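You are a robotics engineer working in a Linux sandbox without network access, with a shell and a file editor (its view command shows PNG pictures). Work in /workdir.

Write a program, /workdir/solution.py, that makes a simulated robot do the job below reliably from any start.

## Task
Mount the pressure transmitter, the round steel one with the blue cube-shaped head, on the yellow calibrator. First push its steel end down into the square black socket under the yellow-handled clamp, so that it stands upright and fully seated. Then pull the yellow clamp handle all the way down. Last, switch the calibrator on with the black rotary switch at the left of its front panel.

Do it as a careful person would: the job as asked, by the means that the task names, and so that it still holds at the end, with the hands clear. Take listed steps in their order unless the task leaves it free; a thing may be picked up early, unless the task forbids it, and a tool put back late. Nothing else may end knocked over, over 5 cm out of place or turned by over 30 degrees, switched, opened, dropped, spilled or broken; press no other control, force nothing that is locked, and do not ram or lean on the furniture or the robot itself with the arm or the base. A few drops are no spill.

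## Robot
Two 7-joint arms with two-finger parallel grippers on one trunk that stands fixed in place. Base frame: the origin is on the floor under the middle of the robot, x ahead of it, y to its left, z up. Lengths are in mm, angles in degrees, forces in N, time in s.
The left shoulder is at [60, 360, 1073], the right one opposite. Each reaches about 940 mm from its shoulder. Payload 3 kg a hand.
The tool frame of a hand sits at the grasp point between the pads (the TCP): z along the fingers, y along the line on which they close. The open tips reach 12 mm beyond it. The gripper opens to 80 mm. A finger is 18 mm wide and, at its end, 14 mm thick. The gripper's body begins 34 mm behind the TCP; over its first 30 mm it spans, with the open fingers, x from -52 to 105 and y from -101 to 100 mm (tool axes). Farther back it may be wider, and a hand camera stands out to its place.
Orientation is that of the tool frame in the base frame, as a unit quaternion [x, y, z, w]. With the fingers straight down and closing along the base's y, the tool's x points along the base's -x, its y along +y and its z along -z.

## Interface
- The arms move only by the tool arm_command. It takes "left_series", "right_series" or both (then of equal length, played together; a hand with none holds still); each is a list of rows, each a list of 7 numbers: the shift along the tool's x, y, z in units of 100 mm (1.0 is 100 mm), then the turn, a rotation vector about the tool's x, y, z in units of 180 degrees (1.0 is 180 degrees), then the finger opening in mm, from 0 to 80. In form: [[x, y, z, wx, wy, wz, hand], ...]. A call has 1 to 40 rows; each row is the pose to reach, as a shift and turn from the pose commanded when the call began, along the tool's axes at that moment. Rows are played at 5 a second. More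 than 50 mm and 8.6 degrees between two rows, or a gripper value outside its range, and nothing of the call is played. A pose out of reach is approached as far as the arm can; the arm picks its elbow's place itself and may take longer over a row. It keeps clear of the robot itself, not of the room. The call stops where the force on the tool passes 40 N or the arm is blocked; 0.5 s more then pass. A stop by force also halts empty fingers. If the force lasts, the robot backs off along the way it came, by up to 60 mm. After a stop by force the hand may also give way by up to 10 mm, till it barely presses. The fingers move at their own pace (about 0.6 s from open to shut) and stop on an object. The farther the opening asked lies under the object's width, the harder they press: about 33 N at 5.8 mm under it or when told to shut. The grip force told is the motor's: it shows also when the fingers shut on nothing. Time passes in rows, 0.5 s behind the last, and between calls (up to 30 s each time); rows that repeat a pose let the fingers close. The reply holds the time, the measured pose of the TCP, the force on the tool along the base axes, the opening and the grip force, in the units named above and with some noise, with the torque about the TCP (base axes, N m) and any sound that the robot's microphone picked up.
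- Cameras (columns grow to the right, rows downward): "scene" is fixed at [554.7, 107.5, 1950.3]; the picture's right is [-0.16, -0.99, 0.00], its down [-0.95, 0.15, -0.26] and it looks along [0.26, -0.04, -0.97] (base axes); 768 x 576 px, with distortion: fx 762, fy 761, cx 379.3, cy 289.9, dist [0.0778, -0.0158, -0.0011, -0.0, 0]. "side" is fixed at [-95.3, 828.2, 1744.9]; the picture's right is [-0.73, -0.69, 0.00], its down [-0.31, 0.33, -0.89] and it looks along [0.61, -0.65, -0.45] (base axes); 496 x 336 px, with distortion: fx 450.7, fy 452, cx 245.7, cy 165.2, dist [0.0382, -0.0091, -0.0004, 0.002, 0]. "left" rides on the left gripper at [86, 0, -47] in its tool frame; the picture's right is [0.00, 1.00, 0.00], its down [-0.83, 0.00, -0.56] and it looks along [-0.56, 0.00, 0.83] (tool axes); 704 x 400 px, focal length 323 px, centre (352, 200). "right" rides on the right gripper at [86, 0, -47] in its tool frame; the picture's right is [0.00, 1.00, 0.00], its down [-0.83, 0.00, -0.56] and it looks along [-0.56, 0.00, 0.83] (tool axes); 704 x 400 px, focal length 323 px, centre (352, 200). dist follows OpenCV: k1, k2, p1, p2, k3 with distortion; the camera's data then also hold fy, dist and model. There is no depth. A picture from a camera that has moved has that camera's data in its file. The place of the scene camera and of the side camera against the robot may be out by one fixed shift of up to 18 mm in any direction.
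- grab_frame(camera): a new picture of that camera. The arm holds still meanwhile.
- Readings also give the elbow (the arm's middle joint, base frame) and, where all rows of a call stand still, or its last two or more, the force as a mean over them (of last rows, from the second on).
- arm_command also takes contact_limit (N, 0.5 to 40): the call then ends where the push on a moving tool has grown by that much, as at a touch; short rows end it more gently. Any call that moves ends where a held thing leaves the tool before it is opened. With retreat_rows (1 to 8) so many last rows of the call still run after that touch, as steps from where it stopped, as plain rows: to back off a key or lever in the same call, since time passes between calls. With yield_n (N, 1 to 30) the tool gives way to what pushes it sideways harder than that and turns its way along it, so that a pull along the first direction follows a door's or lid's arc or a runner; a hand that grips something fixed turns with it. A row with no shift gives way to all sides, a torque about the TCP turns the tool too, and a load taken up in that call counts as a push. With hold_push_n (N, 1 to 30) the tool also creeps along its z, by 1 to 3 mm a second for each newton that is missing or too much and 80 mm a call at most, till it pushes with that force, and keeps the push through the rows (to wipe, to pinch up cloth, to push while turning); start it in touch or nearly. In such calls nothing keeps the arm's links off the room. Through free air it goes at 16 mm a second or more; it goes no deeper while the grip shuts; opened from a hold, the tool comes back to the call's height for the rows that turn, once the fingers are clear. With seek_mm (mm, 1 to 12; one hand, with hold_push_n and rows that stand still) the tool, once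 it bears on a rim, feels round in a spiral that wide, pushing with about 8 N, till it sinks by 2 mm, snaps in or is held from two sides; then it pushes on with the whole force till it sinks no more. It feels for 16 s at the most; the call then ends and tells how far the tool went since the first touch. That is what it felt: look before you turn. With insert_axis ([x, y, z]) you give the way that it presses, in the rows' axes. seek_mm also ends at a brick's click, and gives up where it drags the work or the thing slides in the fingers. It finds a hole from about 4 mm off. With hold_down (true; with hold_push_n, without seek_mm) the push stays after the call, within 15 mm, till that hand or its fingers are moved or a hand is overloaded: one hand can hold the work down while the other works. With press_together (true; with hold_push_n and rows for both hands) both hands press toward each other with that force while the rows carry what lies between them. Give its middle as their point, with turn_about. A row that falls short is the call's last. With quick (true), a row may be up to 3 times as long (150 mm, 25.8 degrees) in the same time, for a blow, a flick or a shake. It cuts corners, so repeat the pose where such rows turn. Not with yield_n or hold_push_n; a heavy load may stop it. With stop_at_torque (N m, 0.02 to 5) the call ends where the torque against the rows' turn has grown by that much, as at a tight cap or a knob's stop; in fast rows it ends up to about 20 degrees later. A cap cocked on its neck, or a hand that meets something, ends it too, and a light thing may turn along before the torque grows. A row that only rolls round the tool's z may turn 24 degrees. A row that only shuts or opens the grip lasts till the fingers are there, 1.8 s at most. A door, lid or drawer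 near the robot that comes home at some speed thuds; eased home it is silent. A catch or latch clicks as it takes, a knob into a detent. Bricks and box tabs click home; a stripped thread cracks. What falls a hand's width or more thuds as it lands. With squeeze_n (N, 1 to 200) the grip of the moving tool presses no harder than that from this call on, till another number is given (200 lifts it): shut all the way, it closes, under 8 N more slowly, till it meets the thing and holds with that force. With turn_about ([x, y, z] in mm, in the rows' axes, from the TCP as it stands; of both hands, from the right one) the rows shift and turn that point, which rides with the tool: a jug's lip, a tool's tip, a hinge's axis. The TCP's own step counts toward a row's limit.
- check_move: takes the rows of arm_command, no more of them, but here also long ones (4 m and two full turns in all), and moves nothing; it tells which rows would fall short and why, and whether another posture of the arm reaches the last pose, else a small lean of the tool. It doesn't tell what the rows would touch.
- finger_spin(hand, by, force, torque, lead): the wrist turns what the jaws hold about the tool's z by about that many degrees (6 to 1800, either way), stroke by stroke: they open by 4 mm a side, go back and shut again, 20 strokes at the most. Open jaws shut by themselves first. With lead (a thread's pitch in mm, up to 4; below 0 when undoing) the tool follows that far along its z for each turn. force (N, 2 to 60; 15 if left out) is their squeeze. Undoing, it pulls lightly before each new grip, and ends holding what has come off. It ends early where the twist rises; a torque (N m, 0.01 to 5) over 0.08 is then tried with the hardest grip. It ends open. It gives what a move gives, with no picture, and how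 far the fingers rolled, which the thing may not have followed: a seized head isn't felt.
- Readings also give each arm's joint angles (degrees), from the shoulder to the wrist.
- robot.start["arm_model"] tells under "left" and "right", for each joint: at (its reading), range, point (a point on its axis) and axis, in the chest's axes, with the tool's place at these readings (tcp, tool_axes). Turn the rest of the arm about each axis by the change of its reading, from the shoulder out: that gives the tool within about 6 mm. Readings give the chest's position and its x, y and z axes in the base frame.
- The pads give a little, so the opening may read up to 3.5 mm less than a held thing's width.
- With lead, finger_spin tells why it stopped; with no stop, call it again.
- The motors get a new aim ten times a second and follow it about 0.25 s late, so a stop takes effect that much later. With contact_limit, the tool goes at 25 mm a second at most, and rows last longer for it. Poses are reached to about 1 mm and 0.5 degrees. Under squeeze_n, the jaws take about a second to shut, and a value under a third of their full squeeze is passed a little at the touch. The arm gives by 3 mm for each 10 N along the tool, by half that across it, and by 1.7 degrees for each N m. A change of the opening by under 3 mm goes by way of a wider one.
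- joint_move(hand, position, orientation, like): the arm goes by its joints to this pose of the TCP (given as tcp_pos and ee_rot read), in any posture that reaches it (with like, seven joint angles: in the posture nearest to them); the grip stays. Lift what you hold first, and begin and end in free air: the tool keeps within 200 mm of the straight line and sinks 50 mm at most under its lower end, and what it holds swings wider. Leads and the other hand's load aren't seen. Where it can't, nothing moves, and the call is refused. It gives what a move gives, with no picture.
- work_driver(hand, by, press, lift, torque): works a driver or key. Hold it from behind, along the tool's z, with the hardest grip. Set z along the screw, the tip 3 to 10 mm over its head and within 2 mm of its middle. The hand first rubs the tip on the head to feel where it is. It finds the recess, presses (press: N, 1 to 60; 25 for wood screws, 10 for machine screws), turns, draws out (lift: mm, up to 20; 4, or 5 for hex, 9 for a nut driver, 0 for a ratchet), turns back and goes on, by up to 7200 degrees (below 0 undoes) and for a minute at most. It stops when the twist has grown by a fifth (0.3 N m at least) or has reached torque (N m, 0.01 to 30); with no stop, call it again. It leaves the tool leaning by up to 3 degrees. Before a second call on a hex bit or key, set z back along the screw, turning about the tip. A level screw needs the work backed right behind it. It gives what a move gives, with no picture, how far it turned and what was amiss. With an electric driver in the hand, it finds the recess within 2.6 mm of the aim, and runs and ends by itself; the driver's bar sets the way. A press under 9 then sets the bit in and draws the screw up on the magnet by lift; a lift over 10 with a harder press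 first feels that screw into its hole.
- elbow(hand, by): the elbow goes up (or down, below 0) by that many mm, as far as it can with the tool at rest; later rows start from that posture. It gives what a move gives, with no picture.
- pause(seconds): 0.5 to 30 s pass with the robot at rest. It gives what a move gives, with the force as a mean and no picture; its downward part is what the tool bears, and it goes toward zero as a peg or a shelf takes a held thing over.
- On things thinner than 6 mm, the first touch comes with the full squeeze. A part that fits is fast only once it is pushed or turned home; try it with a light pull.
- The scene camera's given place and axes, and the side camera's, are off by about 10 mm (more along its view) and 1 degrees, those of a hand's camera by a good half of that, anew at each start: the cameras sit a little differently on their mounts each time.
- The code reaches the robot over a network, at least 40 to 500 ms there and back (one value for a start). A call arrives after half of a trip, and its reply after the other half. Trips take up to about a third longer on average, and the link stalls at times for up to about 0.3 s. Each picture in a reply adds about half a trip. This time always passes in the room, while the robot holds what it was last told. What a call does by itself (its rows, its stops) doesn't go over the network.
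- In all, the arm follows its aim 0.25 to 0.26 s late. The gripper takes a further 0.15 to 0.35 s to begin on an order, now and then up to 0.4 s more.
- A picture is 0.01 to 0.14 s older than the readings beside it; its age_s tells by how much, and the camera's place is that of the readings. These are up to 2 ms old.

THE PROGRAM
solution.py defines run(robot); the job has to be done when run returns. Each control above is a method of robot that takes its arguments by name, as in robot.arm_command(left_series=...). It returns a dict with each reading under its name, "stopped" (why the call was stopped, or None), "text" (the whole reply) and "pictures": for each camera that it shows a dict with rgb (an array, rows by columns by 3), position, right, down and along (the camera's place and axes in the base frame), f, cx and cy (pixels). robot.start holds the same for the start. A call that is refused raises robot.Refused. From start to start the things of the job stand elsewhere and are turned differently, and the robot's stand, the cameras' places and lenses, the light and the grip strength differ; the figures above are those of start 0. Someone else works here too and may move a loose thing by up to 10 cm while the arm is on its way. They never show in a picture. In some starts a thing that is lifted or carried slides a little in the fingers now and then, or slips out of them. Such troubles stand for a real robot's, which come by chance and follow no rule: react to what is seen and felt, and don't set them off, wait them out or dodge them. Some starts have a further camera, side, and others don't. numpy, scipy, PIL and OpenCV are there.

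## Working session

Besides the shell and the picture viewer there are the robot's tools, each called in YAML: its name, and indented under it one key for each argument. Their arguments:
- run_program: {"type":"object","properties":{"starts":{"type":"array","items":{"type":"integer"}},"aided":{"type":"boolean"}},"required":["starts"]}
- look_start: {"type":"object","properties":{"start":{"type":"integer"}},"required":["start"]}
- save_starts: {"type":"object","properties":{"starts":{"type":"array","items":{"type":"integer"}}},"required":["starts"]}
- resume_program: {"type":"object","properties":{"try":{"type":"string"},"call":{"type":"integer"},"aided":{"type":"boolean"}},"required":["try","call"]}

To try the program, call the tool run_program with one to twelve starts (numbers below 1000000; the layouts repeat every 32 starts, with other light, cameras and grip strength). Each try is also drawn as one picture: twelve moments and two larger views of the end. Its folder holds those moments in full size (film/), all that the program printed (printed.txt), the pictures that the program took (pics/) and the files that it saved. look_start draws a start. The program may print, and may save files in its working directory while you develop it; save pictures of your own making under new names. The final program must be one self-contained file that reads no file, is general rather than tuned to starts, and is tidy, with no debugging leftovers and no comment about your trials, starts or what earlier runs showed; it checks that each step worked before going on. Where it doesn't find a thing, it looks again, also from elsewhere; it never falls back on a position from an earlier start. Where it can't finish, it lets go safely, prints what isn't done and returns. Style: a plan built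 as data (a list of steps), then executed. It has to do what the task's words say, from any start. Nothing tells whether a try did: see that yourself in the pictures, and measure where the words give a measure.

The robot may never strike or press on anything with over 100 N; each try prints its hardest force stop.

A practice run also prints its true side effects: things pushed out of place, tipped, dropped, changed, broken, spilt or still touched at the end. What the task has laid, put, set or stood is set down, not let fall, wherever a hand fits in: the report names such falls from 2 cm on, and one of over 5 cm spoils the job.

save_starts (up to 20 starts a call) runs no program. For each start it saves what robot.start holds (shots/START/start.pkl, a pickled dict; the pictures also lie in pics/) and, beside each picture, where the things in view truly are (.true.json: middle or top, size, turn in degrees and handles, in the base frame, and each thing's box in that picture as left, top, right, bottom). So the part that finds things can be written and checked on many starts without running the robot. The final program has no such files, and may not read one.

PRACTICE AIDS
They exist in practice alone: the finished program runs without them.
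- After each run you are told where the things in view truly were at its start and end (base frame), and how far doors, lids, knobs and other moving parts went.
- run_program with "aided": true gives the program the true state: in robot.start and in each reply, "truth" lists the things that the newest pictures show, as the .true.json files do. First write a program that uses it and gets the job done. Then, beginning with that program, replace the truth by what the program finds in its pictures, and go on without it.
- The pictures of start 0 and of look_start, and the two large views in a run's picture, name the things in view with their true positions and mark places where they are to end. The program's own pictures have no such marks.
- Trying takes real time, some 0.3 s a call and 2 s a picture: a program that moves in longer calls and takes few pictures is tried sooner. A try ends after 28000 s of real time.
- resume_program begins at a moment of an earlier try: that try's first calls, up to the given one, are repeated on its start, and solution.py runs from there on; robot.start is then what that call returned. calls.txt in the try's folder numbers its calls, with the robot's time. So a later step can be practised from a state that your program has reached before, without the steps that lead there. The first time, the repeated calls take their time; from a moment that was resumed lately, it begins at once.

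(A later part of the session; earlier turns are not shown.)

run_program:
  starts: [379164,580854,779017,583905]
  aided: true

```text
start 379164: the program ran to its end; ended at 182 s after 98 calls; force stops 0; side effects: none; picture: runs/034_start379164/film.png
truly, at the start (base frame, mm): pressure transmitter middle [399.0, 571.0, 898.0], turned -109.0 degrees; transmitter port top [370.0, 700.0, 862.0], turned 0.0 degrees; transmitter clamp middle [370.0, 770.0, 1100.0], turned to 85.0 degrees (shut 0.0, open 85.0); loop calibrator power switch middle [295.0, 829.0, 895.0], turned to -0.0 degrees (shut 0.0, open 70.0); transmitter clamp head middle [370.0, 736.0, 1070.0], slid to -0.0 (shut 0.0, open 9.0)
truly, at the end (base frame, mm): pressure transmitter middle [370.0, 698.0, 910.0], turned 179.0 degrees; transmitter port top [370.0, 700.0, 862.0], turned 0.0 degrees; transmitter clamp middle [370.0, 673.0, 1011.0], turned to 0.0 degrees (shut 0.0, open 85.0); loop calibrator power switch middle [295.0, 829.0, 895.0], turned to 70.0 degrees (shut 0.0, open 70.0)
truly, parts that move: transmitter clamp turns from 0 (shut) to 85 (open) degrees: 85 at the start, -0 to 85 on the way, 0 at the end; loop calibrator power switch turns from 0 (shut) to 70 (open) degrees: -0 at the start, -0 to 70 on the way, 70 at the end; transmitter clamp head slides from 0 (shut) to 9 (open) mm: -0 at the start, -0 to 4.1 on the way, 4 at the end; register clamp head slides from 0 (shut) to 9 (open) mm: -0 at the start, -0 to -0 on the way, -0 at the end; register clamp turns from 0 (shut) to 85 (open) degrees: 85 at the start, 85 to 85 on the way, 85 at the end; loop pressure dial turns from 0 (shut) to 180 (open) degrees: -0 at the start, -0 to -0 on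 the way, -0 at the end; register run button slides from 0 (shut) to 4 (open) mm: -0 at the start, -0 to -0 on the way, -0 at the end; register drive spindle slides from -1 (shut) to 17 (open) mm: 0 at the start, 0 to 0 on the way, 0 at the end
Done: the transmitter is seated and clamped, and the calibrator is on.

start 580854: the program ran to its end; ended at 274 s after 123 calls; force stops 0; side effects: none; picture: runs/034_start580854/film.png
truly, at the start (base frame, mm): pressure transmitter middle [438.0, 455.0, 898.0], turned 21.0 degrees; transmitter port top [721.0, 269.0, 862.0], turned -45.0 degrees; transmitter clamp middle [771.0, 318.0, 1100.0], turned to 85.0 degrees (shut 0.0, open 85.0); loop calibrator power switch middle [759.0, 413.0, 895.0], turned to -0.0 degrees (shut 0.0, open 70.0); register clamp middle [537.0, 566.0, 1050.0], turned to 85.0 degrees (shut 0.0, open 85.0); register clamp head middle [511.0, 539.0, 1020.0], slid to -0.0 (shut 0.0, open 9.0); coil test contact head middle [371.0, 738.0, 1062.0], slid to -0.0 (shut 0.0, open 9.0); coil test contact middle [395.0, 763.0, 1082.0], turned to 85.0 degrees (shut 0.0, open 85.0)
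truly, at the end (base frame, mm): pressure transmitter middle [721.0, 268.0, 910.0], turned -45.0 degrees; transmitter port top [721.0, 269.0, 862.0], turned -45.0 degrees; transmitter clamp middle [702.0, 250.0, 1011.0], turned to 0.0 degrees (shut 0.0, open 85.0); loop calibrator power switch middle [759.0, 413.0, 895.0], turned to 70.0 degrees (shut 0.0, open 70.0); register clamp middle [537.0, 566.0, 1050.0], turned to 85.0 degrees (shut 0.0, open 85.0); register clamp head middle [511.0, 539.0, 1020.0], slid to -0.0 (shut 0.0, open 9.0); coil test contact head middle [371.0, 738.0, 1062.0], slid to -0.0 (shut 0.0, open 9.0); coil test contact middle [395.0, 763.0, 1082.0], turned to 85.0 degrees (shut 0.0, open 85.0)
truly, parts that move: transmitter clamp turns from 0 (shut) to 85 (open) degrees: 85 at the start, -0 to 85 on the way, 0 at the end; loop calibrator power switch turns from 0 (shut) to 70 (open) degrees: -0 at the start, -0 to 70 on the way, 70 at the end; register clamp turns from 0 (shut) to 85 (open) degrees: 85 at the start, 85 to 85 on the way, 85 at the end; register clamp head slides from 0 (shut) to 9 (open) mm: -0 at the start, -0 to -0 on the way, -0 at the end; coil test contact head slides from 0 (shut) to 9 (open) mm: -0 at the start, -0 to -0 on the way, -0 at the end; coil test contact turns from 0 (shut) to 85 (open) degrees: 85 at the start, 85 to 85 on the way, 85 at the end; transmitter clamp head slides from 0 (shut) to 9 (open) mm: -0 at the start, -0 to 4 on the way, 4 at the end; loop pressure dial turns from 0 (shut) to 180 (open) degrees: -0 at the start, -0 to -0 on the way, -0 at the end
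seat the transmitter in the socket: the transmitter has slipped out of the fingers
Done: the transmitter is seated and clamped, and the calibrator is on.

start 779017: the program ran to its end; ended at 172 s after 97 calls; force stops 0; side effects: none; picture: runs/034_start779017/film.png
truly, at the start (base frame, mm): pressure transmitter middle [645.0, 134.0, 898.0], turned 10.0 degrees; transmitter port top [792.0, 269.0, 862.0], turned -45.0 degrees; transmitter clamp middle [841.0, 318.0, 1100.0], turned to 85.0 degrees (shut 0.0, open 85.0); loop calibrator power switch middle [830.0, 413.0, 895.0], turned to -0.0 degrees (shut 0.0, open 70.0)
truly, at the end (base frame, mm): pressure transmitter middle [793.0, 270.0, 910.0], turned -45.0 degrees; transmitter port top [792.0, 269.0, 862.0], turned -45.0 degrees; transmitter clamp middle [773.0, 250.0, 1011.0], turned to 0.0 degrees (shut 0.0, open 85.0); loop calibrator power switch middle [830.0, 413.0, 895.0], turned to 70.0 degrees (shut 0.0, open 70.0); register clamp middle [608.0, 566.0, 1050.0], turned to 85.0 degrees (shut 0.0, open 85.0); register clamp head middle [582.0, 539.0, 1020.0], slid to -0.0 (shut 0.0, open 9.0); coil test contact head middle [441.0, 738.0, 1062.0], slid to -0.0 (shut 0.0, open 9.0)
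truly, parts that move: transmitter clamp turns from 0 (shut) to 85 (open) degrees: 85 at the start, -0 to 85 on the way, 0 at the end; loop calibrator power switch turns from 0 (shut) to 70 (open) degrees: -0 at the start, -0 to 70 on the way, 70 at the end; transmitter clamp head slides from 0 (shut) to 9 (open) mm: -0 at the start, -0 to 4 on the way, 4 at the end; register clamp head slides from 0 (shut) to 9 (open) mm: -0 at the start, -0 to -0 on the way, -0 at the end; register clamp turns from 0 (shut) to 85 (open) degrees: 85 at the start, 85 to 85 on the way, 85 at the end; loop pressure dial turns from 0 (shut) to 180 (open) degrees: -0 at the start, -0 to -0 on the way, -0 at the end; register drive spindle slides from -1 (shut) to 17 (open) mm: 0 at the start, 0 to 0 on the way, 0 at the end; register run button slides from 0 (shut) to 4 (open) mm: -0 at the start, -0 to -0 on the way, -0 at the end
Done: the transmitter is seated and clamped, and the calibrator is on.

start 583905: the program ran to its end; ended at 169 s after 92 calls; force stops 0; side effects: none; picture: runs/034_start583905/film.png
truly, at the start (base frame, mm): pressure transmitter middle [699.0, 48.0, 898.0], turned -104.0 degrees; transmitter port top [898.0, 92.0, 862.0], turned -45.0 degrees; transmitter clamp middle [947.0, 141.0, 1100.0], turned to 85.0 degrees (shut 0.0, open 85.0); loop calibrator power switch middle [936.0, 236.0, 895.0], turned to -0.0 degrees (shut 0.0, open 70.0)
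truly, at the end (base frame, mm): pressure transmitter middle [898.0, 92.0, 910.0], turned -150.0 degrees; transmitter port top [898.0, 92.0, 862.0], turned -45.0 degrees; transmitter clamp middle [879.0, 73.0, 1011.0], turned to -0.0 degrees (shut 0.0, open 85.0); loop calibrator power switch middle [936.0, 236.0, 895.0], turned to 70.0 degrees (shut 0.0, open 70.0); coil test contact head middle [548.0, 562.0, 1062.0], slid to -0.0 (shut 0.0, open 9.0); coil test contact middle [572.0, 586.0, 1082.0], turned to 85.0 degrees (shut 0.0, open 85.0)
truly, parts that move: transmitter clamp turns from 0 (shut) to 85 (open) degrees: 85 at the start, 0 to 85 on the way, -0 at the end; loop calibrator power switch turns from 0 (shut) to 70 (open) degrees: -0 at the start, -0 to 70 on the way, 70 at the end; register clamp head slides from 0 (shut) to 9 (open) mm: -0 at the start, -0 to -0 on the way, -0 at the end; register clamp turns from 0 (shut) to 85 (open) degrees: 85 at the start, 85 to 85 on the way, 85 at the end; transmitter clamp head slides from 0 (shut) to 9 (open) mm: -0 at the start, -0 to 4 on the way, 4 at the end; register drive spindle slides from -1 (shut) to 17 (open) mm: 0 at the start, 0 to 0 on the way, 0 at the end; loop pressure dial turns from 0 (shut) to 180 (open) degrees: -0 at the start, -0 to -0 on the way, -0 at the end; register run button slides from 0 (shut) to 4 (open) mm: -0 at the start, -0 to -0 on the way, -0 at the end
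Done: the transmitter is seated and clamped, and the calibrator is on.
```

View /workdir/runs/033_start464446/film.png

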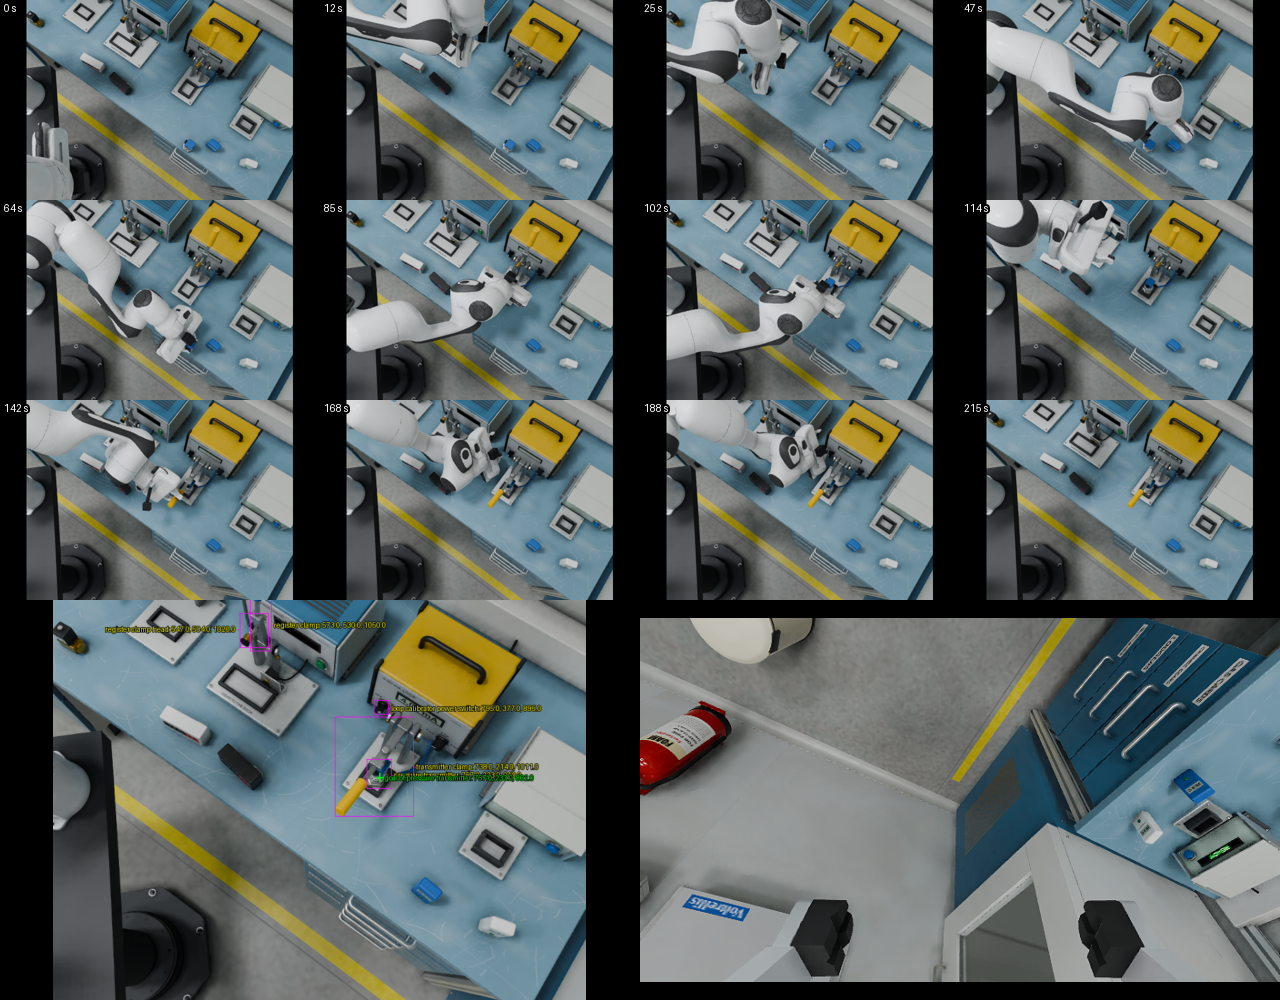

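```bash
cd /workdir && md5sum solution.py main.py runs/03[1-4]_start*/solution.py | awk '{print $1}' | sort | uniq -c; grep -n "^import\|^from" solution.py; grep -nE "\bopen\(|pickle|truth|TODO|debug" solution.py; awk 'length>120' solution.py | wc -l; echo '--- messages other than Done, unaided runs'; for r in 025 029 031 032 033; do echo "run $r: $(ls -d runs/${r}_start* | wc -l) tries, $(grep -l '^Done' runs/${r}_start*/printed.txt | wc -l) done"; grep -v "^Done" runs/${r}_start*/printed.txt | grep -v ":\s*$" | sort | uniq -c | cut -c1-200; done; echo '--- layouts of the final file'; ls -d runs/03[1-3]_start* | sed 's/.*start//' | awk '{print $1%32}' | sort -u | wc -l; echo '--- start numbers seen in other runs too'; for n in $(ls -d runs/03[1-3]_start* | sed 's/.*start//'); do c=$(ls -d runs/*_start$n | wc -l); [ $c -gt 1 ] && echo $n; done; echo '--- comments'; grep -n "#" solution.py | grep -v "# -" | cut -c1-150
```

```text
     39 98501d06b24ba4aa3755b95568058360
7:import contextlib
8:import itertools
9:from collections import namedtuple
11:import cv2
12:import numpy as np
13:from scipy import ndimage
14:from scipy.spatial import ConvexHull
15:from scipy.spatial.transform import Rotation
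16:from scipy.stats import rankdata
0
--- messages other than Done, unaided runs
run 025: 12 tries, 11 done
      1 runs/025_start580854/printed.txt:Not done: seat the transmitter in the socket; pull the clamp handle down; switch the calibrator on; see that everything holds; take the hands away
     13 runs/025_start580854/printed.txt:seat the transmitter in the socket: no hand has a way with the transmitter
      1 runs/025_start580854/printed.txt:seat the transmitter in the socket: the transmitter has slipped out of the fingers
run 029: 10 tries, 10 done
      4 runs/029_start321911/printed.txt:seat the transmitter in the socket: the transmitter is no longer as it was
      1 runs/029_start583905/printed.txt:seat the transmitter in the socket: the transmitter has slipped out of the fingers
run 031: 12 tries, 12 done
run 032: 11 tries, 11 done
run 033: 10 tries, 10 done
--- layouts of the final file
32
--- start numbers seen in other runs too
--- comments
142:    ((59, -37, 125), (81, 37, 164)),          # bolts of the clamp
143:    ((135, 104, 0), (165, 116, 156)),         # corner guards
145:    ((222, -75, 0), (240, 75, 194)),          # carrying handle
146:    ((114, -83, 35), (140, -53, 65)),         # pressure dial
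147:    ((118, 8, 22), (140, 40, 36)),            # plugs
148:    ((133, 195, 0), (335, 443, 139)),         # the next instrument, its button and its clamp
155:    ((-40, 495, 0), (140, 640, 32)),          # the instrument beyond it
158:    ((60, -390, 0), (240, -203, 115)),        # logger station
164:    ((-270, -1200, -850), (500, -445, 1500)),  # cabinet
165:    ((380, -900, 0), (700, 2000, 1500)),       # back wall
166:    ((185, -450, 650), (450, 2000, 1500)),     # shelf
169:LOGGER = ((-12, -22, 0), (12, 22, 80))        # a loose data logger as blue as the transmitter's head
179:# The transmitter's own frame has its origin under the foot, z along it and x toward the gland.
303:Stroke = namedtuple("Stroke", "cost poses gap detail")     # a path of the tool and its least clearance
304:Choice = namedtuple("Choice", "score arm joints stroke")   # who plays it, from which posture
344:        self.aim = self.reported()      # the pose last commanded, base frame
345:        self.offset = np.zeros(3)       # where the tool is by its camera, less where it reads
347:        self.mount = mount if apart(mount, CAMERA)[0] > 2 else CAMERA   # less than that is the readings' own error
349:        self.load = None                # the transmitter's pose in the tool frame while it is held
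562:# Grasps in the transmitter's frame: twist against the face, face, pitch, height, distance short of the axis
569:# Attitudes in which the hand fits in front of the panel: which finger pushes, heading, pitch, roll
753:Body = namedtuple("Body", "frame solids")              # solids and their pose in a camera's frame
755:Fit = namedtuple("Fit", "state cover share count")     # share: how much of the outline was found
785:    block((-32.1, -28.3, 12.9), (-25, 28.3, 32), 1.1, BLACK),            # walls of the socket
788:              block((136.3, 105.4, 1.6), (164, 115, 155.4), 4.5, BLACK),  # corner guards
790:              block((57, 13, 12), (83, 28, 166))),                       # posts
791:    block((138.4, -54.9, 91.9), (139.4, 54.9, 121.4), 0, BLACK),         # frame of the display
792:    Solid([(230.4, -45, 185.8), (230.4, 45, 185.8)], 5.5, BLACK),           # carrying handle
793:    prism((117, -68, 50.7), (139, -68, 50.7), 12.5, 12, BLACK),          # pressure dial
794:    prism((134, 75, 45), (139, 75, 45), 12.8, 12, BLACK),                # base of the switch
795:    block((143, -108.8, 11), (319, 108.8, 150.3), 4, YELLOW),            # case
796:    block((140, -105, 0), (143, 105, 150)),                              # front panel
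797:    block((116, 62, 29), (130, 88, 61)),                                 # bar of the switch
798:    block((55, -38, 120), (85, 38, 168)),                                # bolts of the clamp
806:    prism((15, 0, 81), (21, 0, 81), 7, 8, HIDING),                       # cable gland
807:    prism((0, 0, 23), (0, 0, 55), 17.6, 16, STEEL),                      # label
810:    prism((0, 0, 0), (0, 0, 14), 21.1, 6, STEEL, 30),                    # hexagonal foot
1009:RIG_PATTERN = [     # points, what they look like, weight
1371:            ((-120, 300, 40), 60), ((60, -130, 40), 45), ((60, 150, 40), 45)]    # target, elevation
1372:VIEWPOINTS = [(-20, 30, 300), (15, 30, 300), (-40, 45, 380), (35, 45, 380)]     # swing, elevation, distance
1381:        self.arm = None         # the arm at work
1582:        if socket and abs(off_centre) > 2.3:    # the socket leaves some play in this direction
```

```bash
cd /workdir && md5sum solution.py main.py && python3 -m py_compile solution.py && echo compiled && wc -l solution.py && grep -nE "open\(|truth|pickle|imread|imwrite|np\.load|np\.save" solution.py; ls -t | head -20
```

```text
98501d06b24ba4aa3755b95568058360  solution.py
98501d06b24ba4aa3755b95568058360  main.py
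compiled
1727 solution.py
__pycache__
runs
solution.py
work
main.py
build.py
devrun.py
src
shots
pics
start0
devsolution.py
show.py
brief.py
plantest.py
dev.py
cl_search.py
core.py
xarm.py
reach.py
```

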